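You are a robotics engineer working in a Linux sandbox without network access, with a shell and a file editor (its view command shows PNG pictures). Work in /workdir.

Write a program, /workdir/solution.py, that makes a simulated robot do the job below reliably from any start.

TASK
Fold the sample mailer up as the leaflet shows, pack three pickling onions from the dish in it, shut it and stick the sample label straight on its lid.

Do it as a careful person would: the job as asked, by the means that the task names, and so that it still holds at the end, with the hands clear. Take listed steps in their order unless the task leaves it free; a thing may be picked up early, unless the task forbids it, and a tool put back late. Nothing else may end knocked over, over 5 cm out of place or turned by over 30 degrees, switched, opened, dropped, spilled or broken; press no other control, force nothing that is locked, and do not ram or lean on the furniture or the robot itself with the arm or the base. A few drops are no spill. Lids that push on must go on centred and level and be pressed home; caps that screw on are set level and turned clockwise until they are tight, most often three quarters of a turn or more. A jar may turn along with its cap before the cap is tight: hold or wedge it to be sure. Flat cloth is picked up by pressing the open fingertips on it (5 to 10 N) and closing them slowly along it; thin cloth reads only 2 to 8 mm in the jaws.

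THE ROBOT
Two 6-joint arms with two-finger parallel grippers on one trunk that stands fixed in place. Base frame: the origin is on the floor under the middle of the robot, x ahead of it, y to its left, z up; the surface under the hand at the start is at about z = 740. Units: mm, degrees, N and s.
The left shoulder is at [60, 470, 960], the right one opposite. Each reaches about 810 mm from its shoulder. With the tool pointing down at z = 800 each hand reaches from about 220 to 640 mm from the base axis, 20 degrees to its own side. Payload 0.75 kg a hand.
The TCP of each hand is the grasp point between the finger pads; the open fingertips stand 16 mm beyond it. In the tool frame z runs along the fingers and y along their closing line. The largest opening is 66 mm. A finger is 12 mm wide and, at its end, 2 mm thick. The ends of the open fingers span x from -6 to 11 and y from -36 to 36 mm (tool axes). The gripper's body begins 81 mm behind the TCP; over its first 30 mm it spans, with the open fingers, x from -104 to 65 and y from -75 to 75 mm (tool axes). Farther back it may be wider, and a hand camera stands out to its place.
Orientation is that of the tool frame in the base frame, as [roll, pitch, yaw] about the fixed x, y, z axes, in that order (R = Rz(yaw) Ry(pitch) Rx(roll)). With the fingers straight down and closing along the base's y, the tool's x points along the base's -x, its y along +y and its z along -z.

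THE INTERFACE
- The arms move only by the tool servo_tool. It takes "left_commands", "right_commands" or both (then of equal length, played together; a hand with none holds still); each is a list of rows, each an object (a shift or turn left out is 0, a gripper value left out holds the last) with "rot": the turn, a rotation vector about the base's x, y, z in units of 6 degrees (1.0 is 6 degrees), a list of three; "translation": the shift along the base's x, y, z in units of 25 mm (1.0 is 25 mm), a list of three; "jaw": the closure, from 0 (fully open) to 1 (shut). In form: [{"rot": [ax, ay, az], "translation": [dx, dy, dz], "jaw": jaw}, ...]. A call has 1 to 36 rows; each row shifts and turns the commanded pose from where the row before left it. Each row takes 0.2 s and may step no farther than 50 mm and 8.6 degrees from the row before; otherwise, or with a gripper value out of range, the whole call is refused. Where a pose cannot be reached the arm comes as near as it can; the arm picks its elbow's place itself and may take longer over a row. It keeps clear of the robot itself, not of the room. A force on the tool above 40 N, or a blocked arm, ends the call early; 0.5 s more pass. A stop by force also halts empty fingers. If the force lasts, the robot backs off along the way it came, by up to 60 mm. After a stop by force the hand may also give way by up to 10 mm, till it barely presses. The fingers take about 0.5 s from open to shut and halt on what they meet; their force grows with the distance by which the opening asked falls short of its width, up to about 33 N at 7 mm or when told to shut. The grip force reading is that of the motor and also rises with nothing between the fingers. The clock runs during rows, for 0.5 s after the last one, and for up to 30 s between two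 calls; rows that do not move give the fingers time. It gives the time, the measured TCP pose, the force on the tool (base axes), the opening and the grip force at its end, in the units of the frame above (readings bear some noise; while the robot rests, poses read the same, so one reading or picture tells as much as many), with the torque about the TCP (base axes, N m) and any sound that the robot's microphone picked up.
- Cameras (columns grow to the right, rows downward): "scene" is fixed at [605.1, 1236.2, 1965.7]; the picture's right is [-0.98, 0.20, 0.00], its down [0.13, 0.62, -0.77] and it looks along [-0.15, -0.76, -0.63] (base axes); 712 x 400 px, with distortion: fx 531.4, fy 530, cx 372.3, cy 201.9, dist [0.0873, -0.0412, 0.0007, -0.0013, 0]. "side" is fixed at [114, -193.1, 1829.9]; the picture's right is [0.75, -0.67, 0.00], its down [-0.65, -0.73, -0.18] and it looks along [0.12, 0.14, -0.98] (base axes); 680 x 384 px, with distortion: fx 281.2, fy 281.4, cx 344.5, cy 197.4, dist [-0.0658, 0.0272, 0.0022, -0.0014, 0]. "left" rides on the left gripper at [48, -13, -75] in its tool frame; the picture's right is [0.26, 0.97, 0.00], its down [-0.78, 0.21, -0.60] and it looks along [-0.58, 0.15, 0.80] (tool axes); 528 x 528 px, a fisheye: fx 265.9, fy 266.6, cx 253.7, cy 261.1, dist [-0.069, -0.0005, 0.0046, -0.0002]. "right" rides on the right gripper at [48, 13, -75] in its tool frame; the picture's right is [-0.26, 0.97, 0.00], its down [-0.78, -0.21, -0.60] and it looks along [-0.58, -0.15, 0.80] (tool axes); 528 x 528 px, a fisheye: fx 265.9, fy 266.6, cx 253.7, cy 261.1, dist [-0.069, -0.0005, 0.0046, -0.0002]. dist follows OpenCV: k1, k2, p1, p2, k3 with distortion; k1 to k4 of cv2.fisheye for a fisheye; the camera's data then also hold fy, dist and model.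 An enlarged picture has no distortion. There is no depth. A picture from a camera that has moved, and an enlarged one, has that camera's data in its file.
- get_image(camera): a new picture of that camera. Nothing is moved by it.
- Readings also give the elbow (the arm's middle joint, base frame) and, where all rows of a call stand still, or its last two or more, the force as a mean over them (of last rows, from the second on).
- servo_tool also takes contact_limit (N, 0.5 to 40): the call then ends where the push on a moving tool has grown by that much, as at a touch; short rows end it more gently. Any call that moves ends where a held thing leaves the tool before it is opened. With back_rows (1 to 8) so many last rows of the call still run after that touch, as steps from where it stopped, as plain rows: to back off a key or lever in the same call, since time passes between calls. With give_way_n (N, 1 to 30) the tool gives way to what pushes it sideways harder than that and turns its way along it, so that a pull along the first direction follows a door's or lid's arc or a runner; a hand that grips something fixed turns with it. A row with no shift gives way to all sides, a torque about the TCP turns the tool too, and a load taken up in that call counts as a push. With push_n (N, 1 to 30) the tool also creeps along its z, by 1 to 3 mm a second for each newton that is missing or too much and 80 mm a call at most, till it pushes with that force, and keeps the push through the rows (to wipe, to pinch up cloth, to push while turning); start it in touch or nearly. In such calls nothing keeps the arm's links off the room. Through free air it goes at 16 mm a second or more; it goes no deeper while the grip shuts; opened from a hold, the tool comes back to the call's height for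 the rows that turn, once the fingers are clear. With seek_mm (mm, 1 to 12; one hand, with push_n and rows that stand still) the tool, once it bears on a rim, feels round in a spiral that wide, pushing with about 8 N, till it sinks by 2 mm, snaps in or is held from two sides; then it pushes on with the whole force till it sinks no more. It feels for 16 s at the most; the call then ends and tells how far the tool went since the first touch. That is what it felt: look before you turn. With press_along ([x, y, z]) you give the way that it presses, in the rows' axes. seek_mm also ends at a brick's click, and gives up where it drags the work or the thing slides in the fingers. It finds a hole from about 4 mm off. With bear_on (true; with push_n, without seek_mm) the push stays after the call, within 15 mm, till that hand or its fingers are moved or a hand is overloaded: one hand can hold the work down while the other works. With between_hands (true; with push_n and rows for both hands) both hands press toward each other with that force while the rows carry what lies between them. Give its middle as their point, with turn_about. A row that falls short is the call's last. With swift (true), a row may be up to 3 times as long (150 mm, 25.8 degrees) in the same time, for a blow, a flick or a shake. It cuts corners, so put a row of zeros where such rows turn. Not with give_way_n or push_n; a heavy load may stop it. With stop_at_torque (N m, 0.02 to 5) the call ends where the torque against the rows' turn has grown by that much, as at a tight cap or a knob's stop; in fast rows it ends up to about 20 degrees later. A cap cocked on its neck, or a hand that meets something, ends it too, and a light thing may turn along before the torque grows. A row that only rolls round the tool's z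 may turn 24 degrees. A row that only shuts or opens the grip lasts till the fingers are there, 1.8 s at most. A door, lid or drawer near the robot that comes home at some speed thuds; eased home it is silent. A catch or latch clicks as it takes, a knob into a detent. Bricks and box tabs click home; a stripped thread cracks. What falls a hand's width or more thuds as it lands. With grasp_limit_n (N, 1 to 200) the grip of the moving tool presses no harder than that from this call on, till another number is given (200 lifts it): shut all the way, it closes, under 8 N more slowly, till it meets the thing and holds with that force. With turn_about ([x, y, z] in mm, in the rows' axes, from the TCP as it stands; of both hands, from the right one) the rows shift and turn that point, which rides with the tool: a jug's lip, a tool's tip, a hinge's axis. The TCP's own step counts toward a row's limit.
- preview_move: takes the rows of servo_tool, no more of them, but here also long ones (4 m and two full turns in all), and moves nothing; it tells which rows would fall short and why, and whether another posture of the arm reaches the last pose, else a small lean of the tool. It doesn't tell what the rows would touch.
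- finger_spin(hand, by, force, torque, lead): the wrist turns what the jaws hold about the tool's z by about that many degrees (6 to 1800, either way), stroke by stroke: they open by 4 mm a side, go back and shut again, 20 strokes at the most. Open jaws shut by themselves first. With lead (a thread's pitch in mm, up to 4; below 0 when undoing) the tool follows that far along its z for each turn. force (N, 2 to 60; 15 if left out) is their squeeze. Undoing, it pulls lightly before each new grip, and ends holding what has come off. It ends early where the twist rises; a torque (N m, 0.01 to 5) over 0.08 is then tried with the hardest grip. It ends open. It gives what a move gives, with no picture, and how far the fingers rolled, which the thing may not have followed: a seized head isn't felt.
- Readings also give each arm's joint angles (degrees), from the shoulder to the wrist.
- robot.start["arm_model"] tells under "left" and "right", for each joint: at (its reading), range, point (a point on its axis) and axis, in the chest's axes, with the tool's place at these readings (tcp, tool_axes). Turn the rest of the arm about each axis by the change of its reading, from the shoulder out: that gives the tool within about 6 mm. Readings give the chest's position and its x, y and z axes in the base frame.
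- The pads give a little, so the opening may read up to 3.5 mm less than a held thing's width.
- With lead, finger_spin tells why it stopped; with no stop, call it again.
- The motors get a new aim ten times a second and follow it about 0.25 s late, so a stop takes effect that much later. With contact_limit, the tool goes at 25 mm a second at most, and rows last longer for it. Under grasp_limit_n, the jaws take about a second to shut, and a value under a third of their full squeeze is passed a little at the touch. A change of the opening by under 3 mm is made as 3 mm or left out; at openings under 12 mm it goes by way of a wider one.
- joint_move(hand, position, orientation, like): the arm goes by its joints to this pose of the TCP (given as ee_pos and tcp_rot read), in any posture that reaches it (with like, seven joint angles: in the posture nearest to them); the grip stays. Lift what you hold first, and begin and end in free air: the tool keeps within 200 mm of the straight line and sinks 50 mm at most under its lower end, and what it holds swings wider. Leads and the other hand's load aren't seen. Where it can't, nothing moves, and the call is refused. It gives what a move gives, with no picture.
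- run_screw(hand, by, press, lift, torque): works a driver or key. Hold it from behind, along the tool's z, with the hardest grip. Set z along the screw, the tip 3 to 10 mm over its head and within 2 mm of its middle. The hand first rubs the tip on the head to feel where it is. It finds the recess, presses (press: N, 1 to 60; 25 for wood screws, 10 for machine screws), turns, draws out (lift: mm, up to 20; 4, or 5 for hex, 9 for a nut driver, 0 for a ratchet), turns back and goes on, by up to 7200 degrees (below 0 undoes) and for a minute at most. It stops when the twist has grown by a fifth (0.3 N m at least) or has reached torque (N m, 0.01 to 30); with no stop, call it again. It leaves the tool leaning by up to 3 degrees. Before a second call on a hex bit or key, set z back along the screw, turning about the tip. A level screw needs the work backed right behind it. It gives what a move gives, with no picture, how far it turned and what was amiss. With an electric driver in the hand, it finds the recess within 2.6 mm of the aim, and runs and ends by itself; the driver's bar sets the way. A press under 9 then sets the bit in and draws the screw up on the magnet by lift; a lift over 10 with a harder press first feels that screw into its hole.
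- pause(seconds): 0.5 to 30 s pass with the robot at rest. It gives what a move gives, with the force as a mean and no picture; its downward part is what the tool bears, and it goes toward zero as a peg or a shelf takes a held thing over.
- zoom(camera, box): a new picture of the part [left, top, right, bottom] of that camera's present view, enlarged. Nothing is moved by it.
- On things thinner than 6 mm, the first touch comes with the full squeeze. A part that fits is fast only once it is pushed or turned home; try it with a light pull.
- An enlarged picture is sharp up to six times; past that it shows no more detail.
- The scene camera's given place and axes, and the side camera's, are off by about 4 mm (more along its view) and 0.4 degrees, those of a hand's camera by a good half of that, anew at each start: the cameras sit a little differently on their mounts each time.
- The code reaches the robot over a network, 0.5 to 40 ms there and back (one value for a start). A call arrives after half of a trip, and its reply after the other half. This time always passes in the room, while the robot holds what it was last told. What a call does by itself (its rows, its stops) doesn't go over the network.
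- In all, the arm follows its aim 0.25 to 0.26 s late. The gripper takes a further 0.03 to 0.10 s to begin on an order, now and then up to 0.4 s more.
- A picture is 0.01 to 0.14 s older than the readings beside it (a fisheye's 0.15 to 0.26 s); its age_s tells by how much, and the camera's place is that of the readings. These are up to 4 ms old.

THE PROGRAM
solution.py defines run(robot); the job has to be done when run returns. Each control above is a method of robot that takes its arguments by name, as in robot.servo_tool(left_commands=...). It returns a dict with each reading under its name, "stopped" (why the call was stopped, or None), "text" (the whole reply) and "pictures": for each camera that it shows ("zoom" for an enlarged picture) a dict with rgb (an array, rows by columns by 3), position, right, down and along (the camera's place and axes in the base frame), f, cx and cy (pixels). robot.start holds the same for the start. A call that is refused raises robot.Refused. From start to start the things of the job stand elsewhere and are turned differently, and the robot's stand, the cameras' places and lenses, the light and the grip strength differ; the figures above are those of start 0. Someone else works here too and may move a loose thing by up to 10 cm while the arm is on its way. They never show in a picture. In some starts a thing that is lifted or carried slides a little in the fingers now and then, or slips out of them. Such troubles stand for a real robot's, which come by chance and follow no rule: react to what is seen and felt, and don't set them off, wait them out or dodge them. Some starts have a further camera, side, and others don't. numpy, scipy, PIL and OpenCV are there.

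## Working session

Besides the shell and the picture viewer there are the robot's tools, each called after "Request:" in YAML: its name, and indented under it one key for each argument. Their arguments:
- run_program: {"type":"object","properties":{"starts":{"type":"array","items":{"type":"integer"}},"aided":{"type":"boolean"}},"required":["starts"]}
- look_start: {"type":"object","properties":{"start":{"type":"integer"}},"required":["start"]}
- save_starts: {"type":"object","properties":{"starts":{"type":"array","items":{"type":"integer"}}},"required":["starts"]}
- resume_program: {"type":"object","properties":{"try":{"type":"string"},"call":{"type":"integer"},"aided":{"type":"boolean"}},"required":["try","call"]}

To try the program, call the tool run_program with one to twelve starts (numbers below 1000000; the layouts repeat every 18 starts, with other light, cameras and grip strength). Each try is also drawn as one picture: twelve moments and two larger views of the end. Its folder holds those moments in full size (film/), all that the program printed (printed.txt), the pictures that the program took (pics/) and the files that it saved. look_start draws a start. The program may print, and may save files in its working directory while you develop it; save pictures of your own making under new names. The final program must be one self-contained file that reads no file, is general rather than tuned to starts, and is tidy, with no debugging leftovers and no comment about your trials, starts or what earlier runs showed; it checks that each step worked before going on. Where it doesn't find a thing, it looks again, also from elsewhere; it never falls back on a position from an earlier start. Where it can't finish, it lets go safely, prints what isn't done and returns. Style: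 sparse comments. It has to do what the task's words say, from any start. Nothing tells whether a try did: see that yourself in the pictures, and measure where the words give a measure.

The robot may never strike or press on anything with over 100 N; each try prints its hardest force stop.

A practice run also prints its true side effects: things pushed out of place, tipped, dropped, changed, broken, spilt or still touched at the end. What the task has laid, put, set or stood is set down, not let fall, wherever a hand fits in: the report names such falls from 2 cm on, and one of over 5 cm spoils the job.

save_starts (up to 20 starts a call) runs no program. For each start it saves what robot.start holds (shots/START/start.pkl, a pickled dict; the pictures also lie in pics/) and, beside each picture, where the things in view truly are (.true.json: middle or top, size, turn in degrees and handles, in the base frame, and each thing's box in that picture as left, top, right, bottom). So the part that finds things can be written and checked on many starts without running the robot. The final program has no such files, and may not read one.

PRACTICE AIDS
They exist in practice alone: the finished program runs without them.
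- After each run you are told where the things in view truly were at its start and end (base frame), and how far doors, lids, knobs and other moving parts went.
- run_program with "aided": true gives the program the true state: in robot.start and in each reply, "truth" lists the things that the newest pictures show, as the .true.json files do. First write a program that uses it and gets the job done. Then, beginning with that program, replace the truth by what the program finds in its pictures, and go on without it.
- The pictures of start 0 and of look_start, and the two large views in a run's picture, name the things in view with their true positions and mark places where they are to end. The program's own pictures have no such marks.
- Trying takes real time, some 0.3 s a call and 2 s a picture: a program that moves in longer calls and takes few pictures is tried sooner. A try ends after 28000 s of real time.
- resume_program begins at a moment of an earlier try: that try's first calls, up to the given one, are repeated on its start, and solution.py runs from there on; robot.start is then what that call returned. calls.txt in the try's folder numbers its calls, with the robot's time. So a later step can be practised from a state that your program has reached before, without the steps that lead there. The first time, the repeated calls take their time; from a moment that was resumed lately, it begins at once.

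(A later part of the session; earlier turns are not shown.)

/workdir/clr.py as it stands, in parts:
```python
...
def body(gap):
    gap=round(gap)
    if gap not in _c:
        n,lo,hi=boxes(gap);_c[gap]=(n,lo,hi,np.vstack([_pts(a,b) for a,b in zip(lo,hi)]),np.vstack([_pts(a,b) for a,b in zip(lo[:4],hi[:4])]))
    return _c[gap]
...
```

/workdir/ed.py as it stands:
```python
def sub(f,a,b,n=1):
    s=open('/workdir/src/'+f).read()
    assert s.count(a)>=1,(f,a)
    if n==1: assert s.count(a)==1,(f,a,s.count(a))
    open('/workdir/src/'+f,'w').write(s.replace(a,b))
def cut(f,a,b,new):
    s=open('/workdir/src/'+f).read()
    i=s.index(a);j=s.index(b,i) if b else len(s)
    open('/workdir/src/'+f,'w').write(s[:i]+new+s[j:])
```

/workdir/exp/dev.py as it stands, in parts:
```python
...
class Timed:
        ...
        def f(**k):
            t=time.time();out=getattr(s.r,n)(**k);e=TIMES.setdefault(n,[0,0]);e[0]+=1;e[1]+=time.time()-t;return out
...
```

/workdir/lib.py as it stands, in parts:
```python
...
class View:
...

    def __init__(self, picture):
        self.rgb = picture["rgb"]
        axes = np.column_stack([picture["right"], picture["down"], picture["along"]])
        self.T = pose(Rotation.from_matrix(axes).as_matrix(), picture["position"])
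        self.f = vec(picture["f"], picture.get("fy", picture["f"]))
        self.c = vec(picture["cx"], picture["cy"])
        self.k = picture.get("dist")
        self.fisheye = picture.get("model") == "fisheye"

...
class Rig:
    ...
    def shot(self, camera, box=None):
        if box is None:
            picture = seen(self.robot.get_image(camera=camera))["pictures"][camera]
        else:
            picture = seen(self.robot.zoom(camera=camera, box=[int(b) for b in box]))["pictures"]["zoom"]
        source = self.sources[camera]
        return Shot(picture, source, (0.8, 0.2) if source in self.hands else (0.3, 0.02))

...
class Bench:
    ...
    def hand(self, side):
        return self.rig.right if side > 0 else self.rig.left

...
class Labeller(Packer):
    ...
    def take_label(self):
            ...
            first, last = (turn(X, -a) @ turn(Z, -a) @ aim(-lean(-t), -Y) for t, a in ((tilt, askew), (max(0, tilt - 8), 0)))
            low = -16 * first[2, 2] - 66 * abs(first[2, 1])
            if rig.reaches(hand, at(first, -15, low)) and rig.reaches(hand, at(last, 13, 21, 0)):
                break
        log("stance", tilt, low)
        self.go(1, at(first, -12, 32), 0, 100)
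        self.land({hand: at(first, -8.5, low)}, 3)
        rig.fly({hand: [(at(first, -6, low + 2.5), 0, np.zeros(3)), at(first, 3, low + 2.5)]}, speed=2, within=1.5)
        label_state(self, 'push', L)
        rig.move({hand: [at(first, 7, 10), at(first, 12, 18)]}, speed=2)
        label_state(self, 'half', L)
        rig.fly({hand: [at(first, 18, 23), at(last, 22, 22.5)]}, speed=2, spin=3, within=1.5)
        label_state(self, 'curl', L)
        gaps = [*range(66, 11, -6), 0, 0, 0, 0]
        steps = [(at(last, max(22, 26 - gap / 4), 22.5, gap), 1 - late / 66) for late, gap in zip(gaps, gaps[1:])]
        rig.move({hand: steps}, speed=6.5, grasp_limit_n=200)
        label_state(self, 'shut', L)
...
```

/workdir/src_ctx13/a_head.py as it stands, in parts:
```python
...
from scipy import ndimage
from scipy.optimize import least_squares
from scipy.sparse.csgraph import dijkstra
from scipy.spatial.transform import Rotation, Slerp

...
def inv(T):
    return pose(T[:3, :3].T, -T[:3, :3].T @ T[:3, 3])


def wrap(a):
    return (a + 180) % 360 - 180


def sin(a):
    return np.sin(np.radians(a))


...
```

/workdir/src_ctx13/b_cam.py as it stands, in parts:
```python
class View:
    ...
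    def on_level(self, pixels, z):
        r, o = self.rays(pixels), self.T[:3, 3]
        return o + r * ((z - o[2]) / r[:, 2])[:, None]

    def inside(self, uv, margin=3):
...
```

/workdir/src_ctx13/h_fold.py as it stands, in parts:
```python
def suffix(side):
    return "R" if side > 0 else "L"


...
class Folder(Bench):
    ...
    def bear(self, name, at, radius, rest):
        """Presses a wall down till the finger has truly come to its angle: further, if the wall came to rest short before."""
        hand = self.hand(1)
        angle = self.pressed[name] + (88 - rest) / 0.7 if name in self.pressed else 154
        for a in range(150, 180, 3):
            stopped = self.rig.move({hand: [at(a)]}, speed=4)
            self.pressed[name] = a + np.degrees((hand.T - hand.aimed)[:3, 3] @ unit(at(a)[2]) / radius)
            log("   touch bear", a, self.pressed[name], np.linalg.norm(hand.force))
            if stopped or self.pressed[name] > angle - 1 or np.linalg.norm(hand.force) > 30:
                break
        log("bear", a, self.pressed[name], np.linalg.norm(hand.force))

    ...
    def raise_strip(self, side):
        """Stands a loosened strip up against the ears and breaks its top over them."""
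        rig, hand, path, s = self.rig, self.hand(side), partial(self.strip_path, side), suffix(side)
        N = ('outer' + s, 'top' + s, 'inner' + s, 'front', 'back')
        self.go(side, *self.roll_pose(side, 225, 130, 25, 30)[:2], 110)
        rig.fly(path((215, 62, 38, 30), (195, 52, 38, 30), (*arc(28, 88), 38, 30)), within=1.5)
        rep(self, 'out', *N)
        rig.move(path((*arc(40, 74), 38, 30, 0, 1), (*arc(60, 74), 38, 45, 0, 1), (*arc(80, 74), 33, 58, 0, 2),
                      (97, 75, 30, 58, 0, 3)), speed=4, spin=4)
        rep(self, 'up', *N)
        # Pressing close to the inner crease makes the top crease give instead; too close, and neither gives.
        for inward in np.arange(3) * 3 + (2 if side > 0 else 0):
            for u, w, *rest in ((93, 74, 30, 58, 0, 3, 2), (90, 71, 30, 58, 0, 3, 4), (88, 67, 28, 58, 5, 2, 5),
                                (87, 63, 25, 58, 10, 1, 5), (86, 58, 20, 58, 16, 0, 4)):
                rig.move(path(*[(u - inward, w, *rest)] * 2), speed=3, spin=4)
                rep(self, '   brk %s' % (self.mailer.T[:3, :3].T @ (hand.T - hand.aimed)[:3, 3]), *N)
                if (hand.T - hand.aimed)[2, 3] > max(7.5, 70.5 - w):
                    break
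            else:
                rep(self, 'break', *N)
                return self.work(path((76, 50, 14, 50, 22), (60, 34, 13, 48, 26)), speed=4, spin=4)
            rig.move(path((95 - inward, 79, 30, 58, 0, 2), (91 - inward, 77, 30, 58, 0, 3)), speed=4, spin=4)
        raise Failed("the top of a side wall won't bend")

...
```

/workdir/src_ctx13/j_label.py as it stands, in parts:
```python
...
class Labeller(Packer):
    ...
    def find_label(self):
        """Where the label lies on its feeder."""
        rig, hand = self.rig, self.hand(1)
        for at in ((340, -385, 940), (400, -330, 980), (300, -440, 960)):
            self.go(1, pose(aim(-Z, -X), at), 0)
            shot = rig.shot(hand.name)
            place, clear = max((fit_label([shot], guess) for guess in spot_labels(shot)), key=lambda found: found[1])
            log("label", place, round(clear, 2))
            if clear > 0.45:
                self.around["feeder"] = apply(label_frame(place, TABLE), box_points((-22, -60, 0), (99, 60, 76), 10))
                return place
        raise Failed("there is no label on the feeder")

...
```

```bash
cd /workdir && cat > strip.py <<'E'
import re,glob,ast,sys
s=''.join(open(f).read() for f in sorted(glob.glob('/workdir/src/*.py')))
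DEV={'log','rep','where','heard','looked','mark','begin','finish','label_state'}
t=ast.parse(s);drop=set()
for n in ast.walk(t):
    if isinstance(n,ast.Expr) and isinstance(n.value,ast.Call) and getattr(n.value.func,'id','') in DEV: drop|=set(range(n.lineno,n.end_lineno+1))
    if isinstance(n,ast.Assign) and getattr(n.targets[0],'id','')=='N' and isinstance(n.value,ast.Tuple) and "'" in s.split('\n')[n.lineno-1]: drop|=set(range(n.lineno,n.end_lineno+1))
L=s.split('\n')
for n in ast.walk(t):
    if isinstance(n,ast.For) and all(k in drop for k in range(n.body[0].lineno,n.end_lineno+1)): drop|=set(range(n.lineno,n.end_lineno+1))
s='\n'.join(l for k,l in enumerate(L,1) if k not in drop and not l.rstrip().endswith('#dev'))
s=re.sub(r'seen\((self\.robot\..*)\)\["pictures"\]',r'\1["pictures"]',s)
s=s.rstrip('\n')+'\n'
t=ast.parse(s)
# unused names
import builtins
glob_names=set(dir(builtins))
for n in t.body:
    if isinstance(n,(ast.FunctionDef,ast.ClassDef)): glob_names.add(n.name)
    elif isinstance(n,(ast.Import,ast.ImportFrom)): glob_names|={(a.asname or a.name) for a in n.names}
    else: glob_names|={x.id for x in ast.walk(n) if isinstance(x,ast.Name) and isinstance(x.ctx,ast.Store)}
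loads=[x.id for x in ast.walk(t) if isinstance(x,ast.Name) and isinstance(x.ctx,ast.Load)]
attrs={x.attr for x in ast.walk(t) if isinstance(x,ast.Attribute) and isinstance(x.ctx,ast.Load)}
for g in glob_names-set(dir(builtins))-set(loads)-{'run'}: print('unused global',g)
for a in {x.attr for x in ast.walk(t) if isinstance(x,ast.Attribute) and isinstance(x.ctx,ast.Store)}-attrs: print('unused attr',a)
def check(f):
    st={x.id for x in ast.walk(f) if isinstance(x,ast.Name) and isinstance(x.ctx,ast.Store)}|{a.arg for x in ast.walk(f) if isinstance(x,ast.arguments) for a in x.args+x.kwonlyargs+[y for y in(x.vararg,x.kwarg) if y]}|{x.name for x in ast.walk(f) if isinstance(x,(ast.FunctionDef,ast.ExceptHandler)) and x is not f and x.name}
    ld={x.id for x in ast.walk(f) if isinstance(x,ast.Name) and isinstance(x.ctx,ast.Load)}
    for u in st-ld-{'_','self'}: print('unused',f.name,u)
    for u in ld-st-glob_names: print('UNDEFINED',f.name,u)
for n in t.body:
    if isinstance(n,ast.FunctionDef): check(n)
    if isinstance(n,ast.ClassDef):
        for m in n.body:
            if isinstance(m,ast.FunctionDef):
                check(m)
                if m.name not in attrs and m.name!='__init__': print('unused method',m.name)
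open('/workdir/final.py','w').write(s);print(len(s.split('\n')),'lines; longest',max(map(len,s.split('\n'))))
E
python3 strip.py
```

```text
unused global Slerp
unused global wrap
unused global least_squares
unused attr doubt
unused attr cost
unused attr matches
unused method on_level
unused camera state
unused raise_strip s
unused press_ridge s
unused tuck_in s
unused smooth_label rig
2051 lines; longest 149
```

```bash
cd /workdir && cat src/b_cam.py src/d_fit.py src/d_things.py
```

```text
class View:
    """A picture with its camera."""

    def __init__(self, picture):
        self.rgb = picture["rgb"]
        axes = np.column_stack([picture["right"], picture["down"], picture["along"]])
        self.T = pose(Rotation.from_matrix(axes).as_matrix(), picture["position"])
        self.f = vec(picture["f"], picture.get("fy", picture["f"]))
        self.c = vec(picture["cx"], picture["cy"])
        self.k = picture.get("dist")
        self.fisheye = picture.get("model") == "fisheye"

    def project(self, P, T=None):
        q = apply(inv(self.T if T is None else T), P)
        x, y, z = q[..., 0], q[..., 1], q[..., 2]
        k = self.k
        if self.fisheye:
            r = np.hypot(x, y) + 1e-9
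            t = np.minimum(np.arctan2(r, z), 1.6)
            s = t * t
            g = t * (1 + s * (k[0] + s * (k[1] + s * (k[2] + s * k[3])))) / r
            u, v = x * g, y * g
        else:
            z = np.maximum(z, 1e-3)
            u, v = np.clip(x / z, -1.8, 1.8), np.clip(y / z, -1.8, 1.8)
            if k is not None:
                s = u * u + v * v
                g = 1 + np.minimum(s, 2) * (k[0] + np.minimum(s, 2) * k[1])
                u, v = (u * g + 2 * k[2] * u * v + k[3] * (s + 2 * u * u),
                        v * g + k[2] * (s + 2 * v * v) + 2 * k[3] * u * v)
        return np.stack([u, v], -1) * self.f + self.c

    def rays(self, pixels, T=None):
        q = (np.asarray(pixels, float).reshape(-1, 2) - self.c) / self.f
        if self.fisheye:
            k, d = self.k, np.linalg.norm(q, axis=1) + 1e-9
            t = d.copy()
            for _ in range(12):
                s = t * t
                t = d / (1 + s * (k[0] + s * (k[1] + s * (k[2] + s * k[3]))))
            r = np.column_stack([q * (np.sin(t) / d)[:, None], np.cos(t)])
        else:
            if self.k is not None:
                q = cv2.undistortPoints(q[:, None], np.eye(3), np.array(self.k, float))[:, 0]
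            r = np.column_stack([q, np.ones(len(q))])
            r /= np.linalg.norm(r, axis=1)[:, None]
        return r @ (self.T if T is None else T)[:3, :3].T

    def on_level(self, pixels, z):
        r, o = self.rays(pixels), self.T[:3, 3]
        return o + r * ((z - o[2]) / r[:, 2])[:, None]

    def inside(self, uv, margin=3):
        h, w = self.rgb.shape[:2]
        ok = (uv[..., 0] > margin) & (uv[..., 0] < w - 1 - margin)
        ok &= (uv[..., 1] > margin) & (uv[..., 1] < h - 1 - margin)
        if self.fisheye:
            ok &= np.linalg.norm((uv - self.c) / self.f, axis=-1) < 0.98
        return ok


def sample(image, uv):
    uv = np.asarray(uv, np.float32)
    flat = uv.reshape(-1, uv.shape[-2], 2)
    out = cv2.remap(image, flat[..., 0], flat[..., 1], cv2.INTER_LINEAR)
    return out.reshape(uv.shape[:-1] + image.shape[2:])


class Shot(View):
    """A view prepared for finding card in it, with what is known of its camera's error."""

    def __init__(self, picture, source=None, sigma=(0.7, 0.2)):
        super().__init__(picture)
        self.given, self.source, self.sigma = self.T, source, np.repeat(sigma, 3)
        self.state = source.state() if source else None
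        self.place()
        self.balance()

    def place(self):
        """Puts the camera where the calibration of its source says."""
        self.start, self.pivot, self.basis = self.given, self.given[:3, 3], None
        if self.source:
            self.start, self.pivot, self.basis = self.source.camera(self.given, self.state)
        self.T, self.error = self.start, np.zeros(6)

    def table_colour(self):
        grid = np.mgrid[190:620:8, -480:480:8, TABLE:TABLE + 1].reshape(3, -1).T
        uv = self.project(grid)
        seen = sample(self.rgb, uv[None])[0][self.inside(uv)]
        if len(seen) < 30:
            seen = self.rgb[::8, ::8].reshape(-1, 3)
        return np.maximum(np.median(seen[seen[:, 2] >= np.percentile(seen[:, 2], 97) * 0.75], 0), 1)

    def balance(self):
        white = self.source.white if self.source and self.source.white is not None else self.table_colour()
        self.colour = c = cv2.GaussianBlur(self.rgb.astype(np.float32), (0, 0), 0.7) / np.float32(white)
        self.light = c.mean(2)
        self.warm = c[..., 0] - c[..., 2]
        soft = cv2.GaussianBlur(c, (0, 0), 0.8)
        self.ratio = 2 * (soft[..., 0] - soft[..., 2]) / (soft[..., 0] + soft[..., 2] + 0.08)
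        self.card = np.clip((self.ratio - 0.2) / 0.16, 0, 1)
        self.clear = (1 - self.card) * np.clip((self.light - 0.33) / 0.12, 0, 1)
        self.hue = (soft[..., 1] - soft[..., 2]) / np.maximum(soft[..., 0] - soft[..., 2], 0.05)

    def moved(self, error):
        R = from_rotvec(error[3:])
        return pose(R, self.pivot + error[:3] - R @ self.pivot) @ self.start


class Mailer:
    """Where the mailer stands and how far each crease is folded."""

    def __init__(self, x, y, yaw, angles=None):
        self.place = vec(x, y, yaw)
        self.angles = dict.fromkeys(CREASES + ["tilt"], 0.0)
        self.angles.update(angles or {})

    def copy(self):
        return Mailer(*self.place, self.angles)

    @property
    def T(self):
        return pose(turn(Z, self.place[2]), (*self.place[:2], TABLE))

    def frames(self):
        T = self.T
        return np.array([T @ F for F in panel_frames(self.angles).values()])

    def points(self):
        return np.vstack([apply(F, P) for F, P in zip(self.frames(), PANEL_GRID)])


def first_hit(frames, origin, points, skip):
    """For each line of sight, the nearest panel crossed and how far along (1 is at the point)."""
    near, which = np.full(len(points), np.inf), np.full(len(points), -1)
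    for k, name in enumerate(PANELS):
        to_panel = inv(frames[k])
        o = apply(to_panel, origin)
        d = apply(to_panel, points) - o
        t = -o[2] / np.where(np.abs(d[:, 2]) < 1e-9, 1e-9, d[:, 2])
        hit = (t > 0) & (t < near) & (skip != k) & in_outline(name, o + d * t[:, None])
        near[hit], which[hit] = t[hit], k
    return near, which


def visible_edges(shot, frames):
    """Model edges in view: panel, point on it, pixel, pixel normal, whether on the outline."""
    eye = shot.T[:3, 3]
    facing = np.einsum("ki,ki->k", frames[:, :3, 2], eye - frames[:, :3, 3])
    F = frames[EDGE_PANEL]
    local = EDGE_AT + np.outer(np.sign(facing)[EDGE_PANEL] * CARD / 2, Z)
    crease = EDGE_BEYOND >= 0
    local[crease] += EDGE_OUT[crease] * 1.0
    P = np.einsum("kij,kj->ki", F[:, :3, :3], local) + F[:, :3, 3]
    out = np.einsum("kij,kj->ki", F[:, :3, :3], EDGE_OUT)
    along = np.cross(F[:, :3, 2], out)
    uv = shot.project(P)
    t = shot.project(P + along * 0.5) - uv
    n = np.column_stack([t[:, 1], -t[:, 0]]) / (np.linalg.norm(t, axis=1)[:, None] + 1e-9)
    spread = np.einsum("ki,ki->k", n, shot.project(P + out) - uv)
    n *= np.sign(spread)[:, None]
    distance = np.linalg.norm(P - eye, axis=1)
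    near, _ = first_hit(frames, eye, P - out * 2, EDGE_PANEL)
    ok = shot.inside(uv, 6) & ((1 - near) * distance < 4) & (np.abs(spread) > 0.1)
    ok &= np.abs(facing[EDGE_PANEL]) / distance > 0.12
    beside = eye + shot.rays(uv + n * 5) * distance[:, None]
    near, behind = first_hit(frames, eye, beside, EDGE_PANEL)
    near2, _ = first_hit(frames, eye, eye + shot.rays(uv + n * 2.5) * distance[:, None], EDGE_PANEL)
    outline = (behind < 0) & ~np.isfinite(near2)
    bent = np.einsum("ki,ki->k", F[:, :3, 2], frames[behind][:, :3, 2]) < 0.9
    gap = np.abs(np.einsum("ki,ki->k", frames[behind][:, :3, 2], P - frames[behind][:, :3, 3]))
    inner = (behind >= 0) & ((gap > 7) | (crease & bent & (behind == EDGE_BEYOND)))
    outline &= ~crease | (np.einsum("ki,ki->k", F[:, :3, 2], frames[EDGE_BEYOND][:, :3, 2]) < 0.9)
    ok &= outline | inner
    return EDGE_PANEL[ok], local[ok], uv[ok], n[ok], outline[ok]


def find_edges(shot, uv, n, outline, reach):
    """How far along each normal the edge shows in the picture, and how surely."""
    d = np.arange(-reach - 7, reach + 8)
    side = np.column_stack([-n[:, 1], n[:, 0]])
    line = uv[:, None] + n[:, None] * d[None, :, None]
    valid = shot.inside(line, 1)
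    stack = np.dstack([shot.card, shot.clear, shot.warm, np.log(shot.colour[..., 0] + 0.05)])
    profile = sum(sample(stack, line + side[:, None] * k) for k in (-1.5, 0, 1.5)) / 3
    card, clear, warm, red = np.moveaxis(profile, -1, 0)

    def window(a, first, last):
        return sum(np.roll(a, -k, 1) for k in range(first, last + 1)) / (last - first + 1)

    fall = (np.roll(warm, 1, 1) - np.roll(warm, -1, 1)) / (window(warm, -4, -2).clip(0.03) + 0.02)
    rim = window(card * valid, -4, -2) * window(clear * valid, 3, 5) * np.clip(fall, 0, 1) / 0.4
    step = np.abs(np.roll(red, 1, 1) - np.roll(red, -1, 1))
    fold = window(card * valid, -5, -2) * window(card * valid, 2, 5) * np.clip(step / 0.16, 0, 1.5) * 0.7
    score = np.where(outline[:, None], rim, fold)[:, 6:-6]
    d = d[6:-6]
    best = np.argmax(np.minimum(score[:, 1:-1], 1) * (1 - 0.5 * (d[1:-1] / (reach + 1.0)) ** 2)
                     + 0.01 * score[:, 1:-1], 1) + 1
    k = np.arange(len(uv))
    for _ in range(2):
        best = np.clip(best + np.argmax([score[k, best + j] for j in (-1, 0, 1)], 0) - 1, 1, len(d) - 2)
    a, b, c = score[k, best - 1], score[k, best], score[k, best + 1]
    shift = np.clip(0.5 * (c - a) / np.maximum(2 * b - a - c, 1e-6), -0.5, 0.5)
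    weight = np.clip((b - 0.25) / 0.35, 0, 1) * np.where(outline, 1, 0.5)
    return d[best] + shift, weight


def fit(mailer, shots, place_sigma=(5, 5, 2), free=None, reaches=(24, 14, 8, 4, 3), learn=False):
    """Moves the model and the cameras till the edges match. free: crease -> doubt in degrees."""
    free = free or {}
    names = list(free)
    count = 3 + len(names)
    prior = np.r_[mailer.place, [mailer.angles[c] for c in names], np.zeros(6 * len(shots))]
    sigma = np.concatenate([place_sigma, list(free.values())] + [s.sigma for s in shots])
    spread = np.diag(sigma ** 2.0)
    bases = {}
    for i, shot in enumerate(shots):
        if shot.source:
            B = bases.setdefault(shot.source, np.zeros((len(sigma), shot.basis.shape[1])))
            B[count + 6 * i:count + 6 * i + 6] = shot.basis
    for source, B in bases.items():
        spread += B @ source.spread @ B.T
    stiffness = np.linalg.inv(spread)
    x = np.concatenate([prior[:count]] + [s.error for s in shots])

    def model(x):
        return Mailer(*x[:3], {**mailer.angles, **dict(zip(names, x[3:count]))})

    def world(frames, panel, local):
        F = frames[panel]
        return np.einsum("kij,kj->ki", F[:, :3, :3], local) + F[:, :3, 3]

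    for reach in reaches:
        frames = model(x).frames()
        nudged = [model(x + 0.05 * e).frames() for e in np.eye(len(x))[:count]]
        rows = []
        for i, shot in enumerate(shots):
            mine = slice(count + 6 * i, count + 6 * i + 6)
            shot.T = shot.moved(x[mine])
            panel, local, uv, n, outline = visible_edges(shot, frames)
            shot.matches = None
            if not len(uv):
                continue
            d, w = find_edges(shot, uv, n, outline, reach)
            J = np.zeros((len(uv), len(x)))
            for j in range(count):
                J[:, j] = np.sum(n * (shot.project(world(nudged[j], panel, local)) - uv), 1) / 0.05
            P = world(frames, panel, local)
            for j, e in enumerate(np.eye(6)):
                J[:, mine.start + j] = np.sum(n * (shot.project(P, shot.moved(x[mine] + 0.05 * e)) - uv), 1) / 0.05
            shot.matches = (uv, n, d, w, outline, panel)
            rows.append((J, d, w))
        if not rows:
            break
        J, d, w = (np.concatenate(a) for a in zip(*rows))
        step = np.zeros(len(x))
        for scale in (0.6, 0.4, 0.25, 0.25):
            scale = max(reach * scale, 1.0)
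            W = w / (1 + ((d - J @ step) / scale) ** 2) ** 2 / (9 + 2 * scale ** 2)
            H = J.T @ (J * W[:, None]) + stiffness
            step = np.linalg.solve(H, J.T @ (W * d) + stiffness @ (prior - x))
        x = x + step
    found = model(x)
    found.doubt = dict(zip(["x", "y", "yaw"] + names, np.sqrt(np.diag(np.linalg.inv(H))))) if rows else {}
    found.support = float(np.sum(w * (np.abs(d - J @ step) < 1.5))) if rows else 0.0
    found.cost = float((x - prior) @ stiffness @ (x - prior))
    for i, shot in enumerate(shots):
        shot.error = x[count + 6 * i:count + 6 * i + 6]
        shot.T = shot.moved(shot.error)
    if learn and rows:
        for source, B in bases.items():
            gain = source.spread @ B.T @ stiffness
            source.errors = source.errors + gain @ (x - prior)
            source.spread = source.spread - gain @ (spread - np.linalg.inv(H)) @ gain.T
    return found



def panel_grid(step):
    grid = np.mgrid[-240:240:step, -125:295:step, 0:1].reshape(3, -1).T.astype(float)
    return [grid[in_outline(name, grid, 2)] for name in PANELS]


PANEL_GRID = panel_grid(16)


def search(mailer, shots, reach, turns):
    """The place, within reach of the present one, at which most of the model falls on card."""
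    best = mailer.copy()
    points = np.vstack([apply(F, P) for F, P in zip(panel_frames(mailer.angles).values(), PANEL_GRID)])
    for step, span, yaws in ((20, reach, turns), (5, 15, np.arange(-6, 7, 2))):
        shifts = np.mgrid[-span:span + 1:step, -span:span + 1:step, 0:1].reshape(3, -1).T
        scores = []
        for yaw in yaws:
            P = apply(Mailer(*best.place + (0, 0, yaw)).T, points) + shifts[:, None]
            score = -0.01 * (np.linalg.norm(shifts, axis=1) + abs(yaw))
            for shot in shots:
                uv = shot.project(P)
                score = score + np.sum(sample(shot.card - shot.clear, uv) * shot.inside(uv), 1)
            scores.append(score)
        i, j = np.unravel_index(np.argmax(scores), np.shape(scores))
        best.place = best.place + (*shifts[j, :2], yaws[i])
    return best


def agreement(mailer, shots, reach=2):
    """How well the pictures bear out the model: its outline filled, and its edges."""
    frames, total = mailer.frames(), 0.0
    for shot in shots:
        mask = np.zeros(shot.card.shape, np.uint8)
        for k, (_, _, _, outline) in enumerate(PANELS.values()):
            corners = np.c_[outline, np.zeros(len(outline))]
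            rim = np.linspace(corners, np.roll(corners, -1, 0), 4, endpoint=False, axis=1).reshape(-1, 3)
            cv2.fillPoly(mask, [np.rint(shot.project(apply(frames[k], rim)) * 8).astype(np.int32)], 1, shift=3)
        scale = np.linalg.norm(shot.T[:3, 3] - frames[0][:3, 3]) / shot.f[0]
        total += np.sum((shot.card - shot.clear)[mask > 0]) * scale ** 2 / 60
        _, _, uv, n, outline = visible_edges(shot, frames)
        if len(uv):
            seen = sample(np.maximum(shot.card, shot.clear), np.stack([uv - 3 * n, uv + 3 * n])).min(0)
            total += np.sum(find_edges(shot, uv, n, outline, reach)[1] - 0.3 * seen * np.where(outline, 1, 0.5))
    return total


def level_grid(low, high, z, step):
    grid = np.mgrid[low[0]:high[0]:step, low[1]:high[1]:step].transpose(1, 2, 0)
    return np.dstack([grid, np.full(grid.shape[:2], z)])


def onion_colour(shot, mailer):
    """Where a picture is yellower than the mailer's card."""
    uv = shot.project(mailer.points())[None]
    hues = sample(shot.hue, uv)[shot.inside(uv) & (sample(shot.card, uv) > 0.5)]
    hue = np.median(hues) if len(hues) > 40 else 0.55
    return shot.card * np.clip((shot.hue - hue - 0.04) / 0.06, 0, 1) * np.clip((shot.light - 0.2) / 0.15, 0, 1)


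def find_onions(shots, mailer):
    """The middles of the onions in view, the surest first."""
    grid = level_grid((130, -440), (660, 600), TABLE + 23, 2.0)
    onion, table = np.zeros((2, *grid.shape[:2]))
    for shot in shots:
        uv = shot.project(grid)
        weight = shot.inside(uv) * (1 if shot.fisheye else 0.4)
        onion += weight * sample(onion_colour(shot, mailer), uv)
        table += weight * sample(shot.clear, uv)
    mask = onion / (onion + 2 * table + 0.1)
    r = 2 * np.hypot(*np.mgrid[-20:21, -20:21])
    disc, ring = r < 19, (r > 28) & (r < 40)
    score, found = cv2.filter2D(mask, -1, disc / disc.sum() - ring / ring.sum()), []
    while score.max() > 0.3:
        middle = grid[np.unravel_index(score.argmax(), score.shape)]
        score[np.linalg.norm(grid - middle, axis=2) < 34] = 0
        for _ in range(3):
            near = mask * (np.linalg.norm(grid - middle, axis=2) < 23)
            middle = np.tensordot(near, grid) / near.sum()
        found.append(middle)
    return found


FEEDER_TOP = TABLE + 75


def label_frame(place, z=FEEDER_TOP):
    """x runs along the label from its free end, y across it; the origin is its middle."""
    return pose(turn(Z, place[2]), (*place[:2], z))


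def spot_labels(shot):
    """The likeliest places of a white label on its dark feeder: x, y and heading."""
    grid = level_grid((120, -600), (560, -180), FEEDER_TOP, 3.0)
    cells = np.mgrid[-110:111:3, -110:111:3, 0:1].reshape(3, -1).T
    uv, headings, scores = shot.project(grid), range(-60, 61, 6), []
    light, shown = sample(shot.light, uv), shot.inside(uv)
    shade = np.where(shown, np.clip(light / np.percentile(light[shown], 85), 0.4, 0.8) * 5 - 3, 0)
    for heading in headings:
        a, b, _ = (cells @ turn(Z, heading)).T.reshape(3, 74, 74)
        white = (np.abs(a) < 42) & (np.abs(b) < 27)
        dark = (a > -15) & (a < 90) & (np.abs(b) < 55) & ((a > 48) | (np.abs(b) > 33))
        scores.append(np.minimum(cv2.filter2D(shade, -1, white / white.sum()), cv2.filter2D(shade, -1, -1.0 * dark / dark.sum())))
    scores, places = np.array(scores), []
    for _ in range(4):
        k, i, j = np.unravel_index(scores.argmax(), scores.shape)
        places.append(vec(*grid[i, j, :2], headings[k]))
        scores[:, np.linalg.norm(grid - grid[i, j], axis=2) < 30] = -1
    return places


def fit_label(shots, place, z=FEEDER_TOP, reach=12):
    """The place near this one at which the label's outline parts white from darker ground, and how clearly it does."""
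    along, across = np.arange(-42, 43, 3.0), np.arange(-27, 28, 3.0)
    rim = np.array([(a, 30 * s, 0, 0, s, 0) for a in along for s in (1, -1)] + [(45 * s, b, 0, s, 0, 0) for b in across for s in (1, -1)])
    for step, width in ((reach / 4, 3.0), (1.0, 1.5), (0.3, 1.0)):
        offsets = np.mgrid[-4:5, -4:5, -4:5].reshape(3, -1).T * (step, step, min(step, 2.0))
        frames = np.array([label_frame(place + d, z) for d in offsets])
        inner, outer = (np.einsum("kij,nj->kni", frames[:, :3, :3], rim[:, :3] + k * rim[:, 3:]) + frames[:, None, :3, 3]
                        for k in (-width, width))
        score = 0
        for shot in shots:
            a, b, blue = shot.project(inner), shot.project(outer), shot.colour[..., 2]
            score = score + np.mean(np.clip(sample(blue, a) - sample(blue, b), -0.1, 0.4) * shot.inside(b), 1)
        place = place + offsets[score.argmax()]
    return place, score.max() / 0.4
```

```bash
cd /workdir && python3 - <<'E'
from ed import *
sub('a_head.py','from scipy.optimize import least_squares\n','')
sub('a_head.py','import Rotation, Slerp','import Rotation')
cut('a_head.py','def wrap(a):','def sin(a):','')
cut('b_cam.py','    def on_level(self','    def inside(self','')
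sub('d_fit.py','            shot.matches = None\n','            shot.matches = None #dev\n')
sub('d_fit.py','            shot.matches = (uv, n, d, w, outline, panel)\n','            shot.matches = (uv, n, d, w, outline, panel) #dev\n')
sub('d_fit.py','np.linalg.inv(H))))) if rows else {}\n','np.linalg.inv(H))))) if rows else {} #dev\n')
sub('d_fit.py','@ stiffness @ (x - prior))\n','@ stiffness @ (x - prior)) #dev\n')
sub('d_fit.py','    return found\n\n\n\n','    return found\n\n\n')
sub('h_fold.py','''        rig, hand, path, s = self.rig, self.hand(side), partial(self.strip_path, side), suffix(side)
        N = ''','''        rig, hand, path = self.rig, self.hand(side), partial(self.strip_path, side)
        s = suffix(side) #dev
        N = ''',3)
sub('j_label.py','''        rig, hand = self.rig, self.hand(1)

        def at(across''','''        hand = self.hand(1)

        def at(across''')
s=open('exp/dev.py').read()
open('exp/dev.py','w').write(s+'def wrap(a): return (a+180)%360-180\n')
E
python3 strip.py; grep -n "lifted" final.py; ./mk.sh exp/dev.py exp/e41.py
```

```text
unused camera state
2037 lines; longest 149
1165:        lifted = hand.width
1167:        held = hand.width > max(30, lifted - 7)
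```

Request:
run_program:
  starts: [139,140,142,143,144,145,146,147,149,150,152,153]
  aided: true

```text
start 139: the program ran to its end; ended at 1386 s after 1078 calls; force stops 2, the hardest at 40 N; side effects: none; picture: runs/137_start139/film.png
truly, at the start (base frame, mm): sample mailer middle [324.0, -72.0, 741.0], turned -81.0 degrees; pickling onion middle [346.0, 261.0, 765.0], turned -86.0 degrees; sample mailer inside top [328.0, -72.0, 743.0], turned -81.0 degrees; pickling onion middle [271.0, 261.0, 764.0], turned -86.0 degrees; pickling onion middle [422.0, 270.0, 763.0], turned -86.0 degrees; sample label middle [254.0, -446.0, 815.0], turned -94.0 degrees; sample mailer right outer wall middle [345.0, -202.0, 741.0], turned to -0.0 degrees (shut 90.0, open 0.0); sample mailer front wall middle [236.0, -87.0, 741.0], turned to 0.0 degrees (shut 90.0, open 0.0); sample mailer back wall middle [412.0, -58.0, 741.0], turned to -0.0 degrees (shut 90.0, open 0.0); sample mailer right front ear middle [257.0, -205.0, 741.0], turned to -0.0 degrees (shut 90.0, open 0.0); sample mailer right back ear middle [430.0, -177.0, 741.0], turned to 0.0 degrees (shut 90.0, open 0.0); sample mailer right wall top middle [351.0, -237.0, 741.0], turned to 0.0 degrees (shut 90.0, open 0.0); sample mailer left inner wall middle [291.0, 127.0, 741.0], turned to 0.0 degrees (shut 90.0, open 0.0); sample mailer left wall top middle [297.0, 92.0, 741.0], turned to 0.0 degrees (shut 90.0, open 0.0); sample mailer right inner wall middle [357.0, -272.0, 741.0], turned to 0.0 degrees (shut 90.0, open 0.0); sample mailer left outer wall middle [302.0, 57.0, 741.0], turned to -0.0 degrees (shut 90.0, open 0.0)
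truly, at the end (base frame, mm): sample mailer middle [453.0, -32.0, 741.0], turned -101.0 degrees; pickling onion middle [431.0, 39.0, 762.0], turned -5.0 degrees; pickling onion middle [413.0, -86.0, 758.0], turned -89.0 degrees; pickling onion middle [418.0, -33.0, 760.0], turned 140.0 degrees; sample label middle [254.0, -446.0, 815.0], turned -94.0 degrees; sample mailer right lid wing middle [439.0, -114.0, 832.0], turned to 100.1 degrees (shut 90.0, open 0.0); sample mailer right wall top middle [434.0, -126.0, 806.0], turned to 93.4 degrees (shut 90.0, open 0.0); sample mailer left lid wing middle [471.0, 48.0, 832.0], turned to 101.8 degrees (shut 90.0, open 0.0); sample mailer left wall top middle [471.0, 61.0, 807.0], turned to 88.7 degrees (shut 90.0, open 0.0); sample mailer right outer wall middle [434.0, -129.0, 774.0], turned to 89.6 degrees (shut 90.0, open 0.0); sample mailer left outer wall middle [472.0, 64.0, 774.0], turned to 89.6 degrees (shut 90.0, open 0.0); sample mailer right back ear middle [465.0, -132.0, 773.0], turned to 89.5 degrees (shut 90.0, open 0.0); sample mailer right inner wall middle [435.0, -122.0, 774.0], turned to 86.0 degrees (shut 90.0, open 0.0); sample mailer left inner wall middle [470.0, 57.0, 775.0], turned to 90.7 degrees (shut 90.0, open 0.0); dish middle [346.0, 266.0, 749.0], turned -86.0 degrees; sample mailer tuck flap middle [411.0, -24.0, 876.0], turned to 73.7 degrees (shut 90.0, open 0.0)
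truly, parts that move: sample mailer right outer wall turns from 90 (shut) to 0 (open) degrees: -0 at the start, -0.9 to 90.4 on the way, 89.6 at the end; sample mailer front wall turns from 90 (shut) to 0 (open) degrees: 0 at the start, 0 to 153.4 on the way, 90.5 at the end; sample mailer back wall turns from 90 (shut) to 0 (open) degrees: -0 at the start, -0 to 105 on the way, 89.8 at the end; sample mailer right front ear turns from 90 (shut) to 0 (open) degrees: -0 at the start, -46.3 to 161.5 on the way, 89.5 at the end; sample mailer right back ear turns from 90 (shut) to 0 (open) degrees: 0 at the start, -60.6 to 161.6 on the way, 89.5 at the end; sample mailer right wall top turns from 90 (shut) to 0 (open) degrees: 0 at the start, 0 to 99.6 on the way, 93.4 at the end; sample mailer left inner wall turns from 90 (shut) to 0 (open) degrees: 0 at the start, 0 to 107.4 on the way, 90.7 at the end; sample mailer left wall top turns from 90 (shut) to 0 (open) degrees: 0 at the start, -0.8 to 99.6 on the way, 88.7 at the end
Not done: shutting the lid, sticking on the label (the mailer has been moved).

start 140: the program ran to its end; ended at 1482 s after 1163 calls; force stops 0; side effects: none; picture: runs/137_start140/film.png
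truly, at the start (base frame, mm): sample mailer middle [330.0, 52.0, 741.0], turned -119.0 degrees; pickling onion middle [322.0, 351.0, 765.0], turned -93.0 degrees; sample mailer inside top [333.0, 50.0, 743.0], turned -119.0 degrees; pickling onion middle [247.0, 361.0, 764.0], turned -93.0 degrees; pickling onion middle [399.0, 352.0, 763.0], turned -93.0 degrees; sample label middle [322.0, -322.0, 815.0], turned -87.0 degrees; dish middle [323.0, 356.0, 749.0], turned -93.0 degrees; sample mailer left front ear middle [311.0, 199.0, 741.0], turned to -0.0 degrees (shut 90.0, open 0.0); sample mailer left inner wall middle [427.0, 229.0, 741.0], turned to 0.0 degrees (shut 90.0, open 0.0); sample mailer left wall top middle [410.0, 198.0, 741.0], turned to 0.0 degrees (shut 90.0, open 0.0); sample mailer left outer wall middle [393.0, 167.0, 741.0], turned to -0.0 degrees (shut 90.0, open 0.0); sample mailer right outer wall middle [267.0, -63.0, 741.0], turned to -0.0 degrees (shut 90.0, open 0.0); sample mailer right front ear middle [195.0, -11.0, 741.0], turned to -0.0 degrees (shut 90.0, open 0.0); sample mailer front wall middle [252.0, 95.0, 741.0], turned to 0.0 degrees (shut 90.0, open 0.0); sample mailer right wall top middle [250.0, -94.0, 741.0], turned to 0.0 degrees (shut 90.0, open 0.0); sample mailer right back ear middle [349.0, -95.0, 741.0], turned to 0.0 degrees (shut 90.0, open 0.0)
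truly, at the end (base frame, mm): sample mailer middle [503.0, -32.0, 741.0], turned -33.0 degrees; pickling onion middle [462.0, 13.0, 762.0], turned -121.0 degrees; sample mailer inside top [505.0, -29.0, 743.0], turned -33.0 degrees; pickling onion middle [538.0, -75.0, 759.0], turned -52.0 degrees; pickling onion middle [488.0, -51.0, 763.0], turned 146.0 degrees; sample label middle [322.0, -322.0, 815.0], turned -87.0 degrees; label feeder middle [360.0, -320.0, 777.0], turned -87.0 degrees; sample mailer left wall top middle [423.0, 20.0, 806.0], turned to 91.6 degrees (shut 90.0, open 0.0); sample mailer left lid wing middle [433.0, 12.0, 825.0], turned to 101.9 degrees (shut 90.0, open 0.0); sample mailer tuck flap middle [475.0, -74.0, 861.0], turned to 77.3 degrees (shut 90.0, open 0.0); sample mailer left outer wall middle [420.0, 22.0, 774.0], turned to 89.6 degrees (shut 90.0, open 0.0); sample mailer left inner wall middle [426.0, 18.0, 774.0], turned to 87.7 degrees (shut 90.0, open 0.0); sample mailer front wall middle [472.0, -79.0, 774.0], turned to 90.5 degrees (shut 90.0, open 0.0); sample mailer lid middle [511.0, -20.0, 842.0], turned to 49.1 degrees (shut 90.0, open 0.0); sample mailer back wall middle [533.0, 15.0, 774.0], turned to 90.2 degrees (shut 90.0, open 0.0); dish middle [323.0, 356.0, 749.0], turned -93.0 degrees
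truly, parts that move: sample mailer left front ear turns from 90 (shut) to 0 (open) degrees: -0 at the start, -53.4 to 164.1 on the way, 89.5 at the end; sample mailer left inner wall turns from 90 (shut) to 0 (open) degrees: 0 at the start, -0.1 to 108.8 on the way, 87.7 at the end; sample mailer left wall top turns from 90 (shut) to 0 (open) degrees: 0 at the start, -0.8 to 99.4 on the way, 91.6 at the end; sample mailer left outer wall turns from 90 (shut) to 0 (open) degrees: -0 at the start, -0.1 to 90.4 on the way, 89.6 at the end; sample mailer right outer wall turns from 90 (shut) to 0 (open) degrees: -0 at the start, -2.2 to 90.6 on the way, 89.6 at the end; sample mailer right front ear turns from 90 (shut) to 0 (open) degrees: -0 at the start, -49.6 to 164.1 on the way, 89.5 at the end; sample mailer front wall turns from 90 (shut) to 0 (open) degrees: 0 at the start, 0 to 153.7 on the way, 90.5 at the end; sample mailer right wall top turns from 90 (shut) to 0 (open) degrees: 0 at the start, 0 to 98.3 on the way, 93.7 at the end
Not done: shutting the lid, sticking on the label (the left hand can't reach [423. -76. 863.]).

start 142: the program ran to its end; ended at 1265 s after 996 calls; force stops 0; side effects: none; picture: runs/137_start142/film.png
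truly, at the start (base frame, mm): sample mailer middle [251.0, -28.0, 741.0], turned -77.0 degrees; pickling onion middle [300.0, 266.0, 763.0], turned 99.0 degrees; sample mailer inside top [255.0, -27.0, 743.0], turned -77.0 degrees; pickling onion middle [374.0, 282.0, 765.0], turned 99.0 degrees; pickling onion middle [450.0, 288.0, 764.0], turned 99.0 degrees; sample label middle [319.0, -439.0, 815.0], turned -66.0 degrees; sample mailer right back ear middle [364.0, -124.0, 741.0], turned to 0.0 degrees (shut 90.0, open 0.0); sample mailer back wall middle [338.0, -7.0, 741.0], turned to -0.0 degrees (shut 90.0, open 0.0); dish middle [375.0, 277.0, 749.0], turned 99.0 degrees; sample mailer right outer wall middle [281.0, -155.0, 741.0], turned to -0.0 degrees (shut 90.0, open 0.0); sample mailer right lid wing middle [448.0, -95.0, 741.0], turned to 0.0 degrees (shut 90.0, open 0.0); sample mailer lid middle [422.0, 13.0, 741.0], turned to -0.0 degrees (shut 90.0, open 0.0); sample mailer right wall top middle [290.0, -190.0, 741.0], turned to 0.0 degrees (shut 90.0, open 0.0); sample mailer left lid wing middle [397.0, 121.0, 741.0], turned to 0.0 degrees (shut 90.0, open 0.0); sample mailer right inner wall middle [298.0, -225.0, 741.0], turned to 0.0 degrees (shut 90.0, open 0.0); sample mailer right front ear middle [194.0, -165.0, 741.0], turned to -0.0 degrees (shut 90.0, open 0.0)
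truly, at the end (base frame, mm): sample mailer middle [429.0, -85.0, 741.0], turned -69.0 degrees; pickling onion middle [372.0, -35.0, 761.0], turned -76.0 degrees; sample mailer inside top [433.0, -83.0, 743.0], turned -69.0 degrees; pickling onion middle [450.0, -152.0, 766.0], turned -104.0 degrees; pickling onion middle [395.0, -90.0, 761.0], turned 176.0 degrees; sample label middle [319.0, -439.0, 815.0], turned -66.0 degrees; sample mailer left lid wing middle [404.0, -6.0, 836.0], turned to 101.7 degrees (shut 90.0, open 0.0); sample mailer right lid wing middle [462.0, -159.0, 836.0], turned to 102.5 degrees (shut 90.0, open 0.0); sample mailer right wall top middle [463.0, -173.0, 806.0], turned to 93.6 degrees (shut 90.0, open 0.0); sample mailer left wall top middle [395.0, 4.0, 807.0], turned to 90.2 degrees (shut 90.0, open 0.0); label feeder middle [354.0, -424.0, 777.0], turned -66.0 degrees; sample mailer right outer wall middle [464.0, -177.0, 774.0], turned to 89.6 degrees (shut 90.0, open 0.0); sample mailer left outer wall middle [394.0, 8.0, 774.0], turned to 89.6 degrees (shut 90.0, open 0.0); sample mailer right inner wall middle [461.0, -170.0, 774.0], turned to 85.8 degrees (shut 90.0, open 0.0); sample mailer left inner wall middle [396.0, 1.0, 775.0], turned to 89.1 degrees (shut 90.0, open 0.0); sample mailer left front ear middle [366.0, -7.0, 772.0], turned to 89.5 degrees (shut 90.0, open 0.0)
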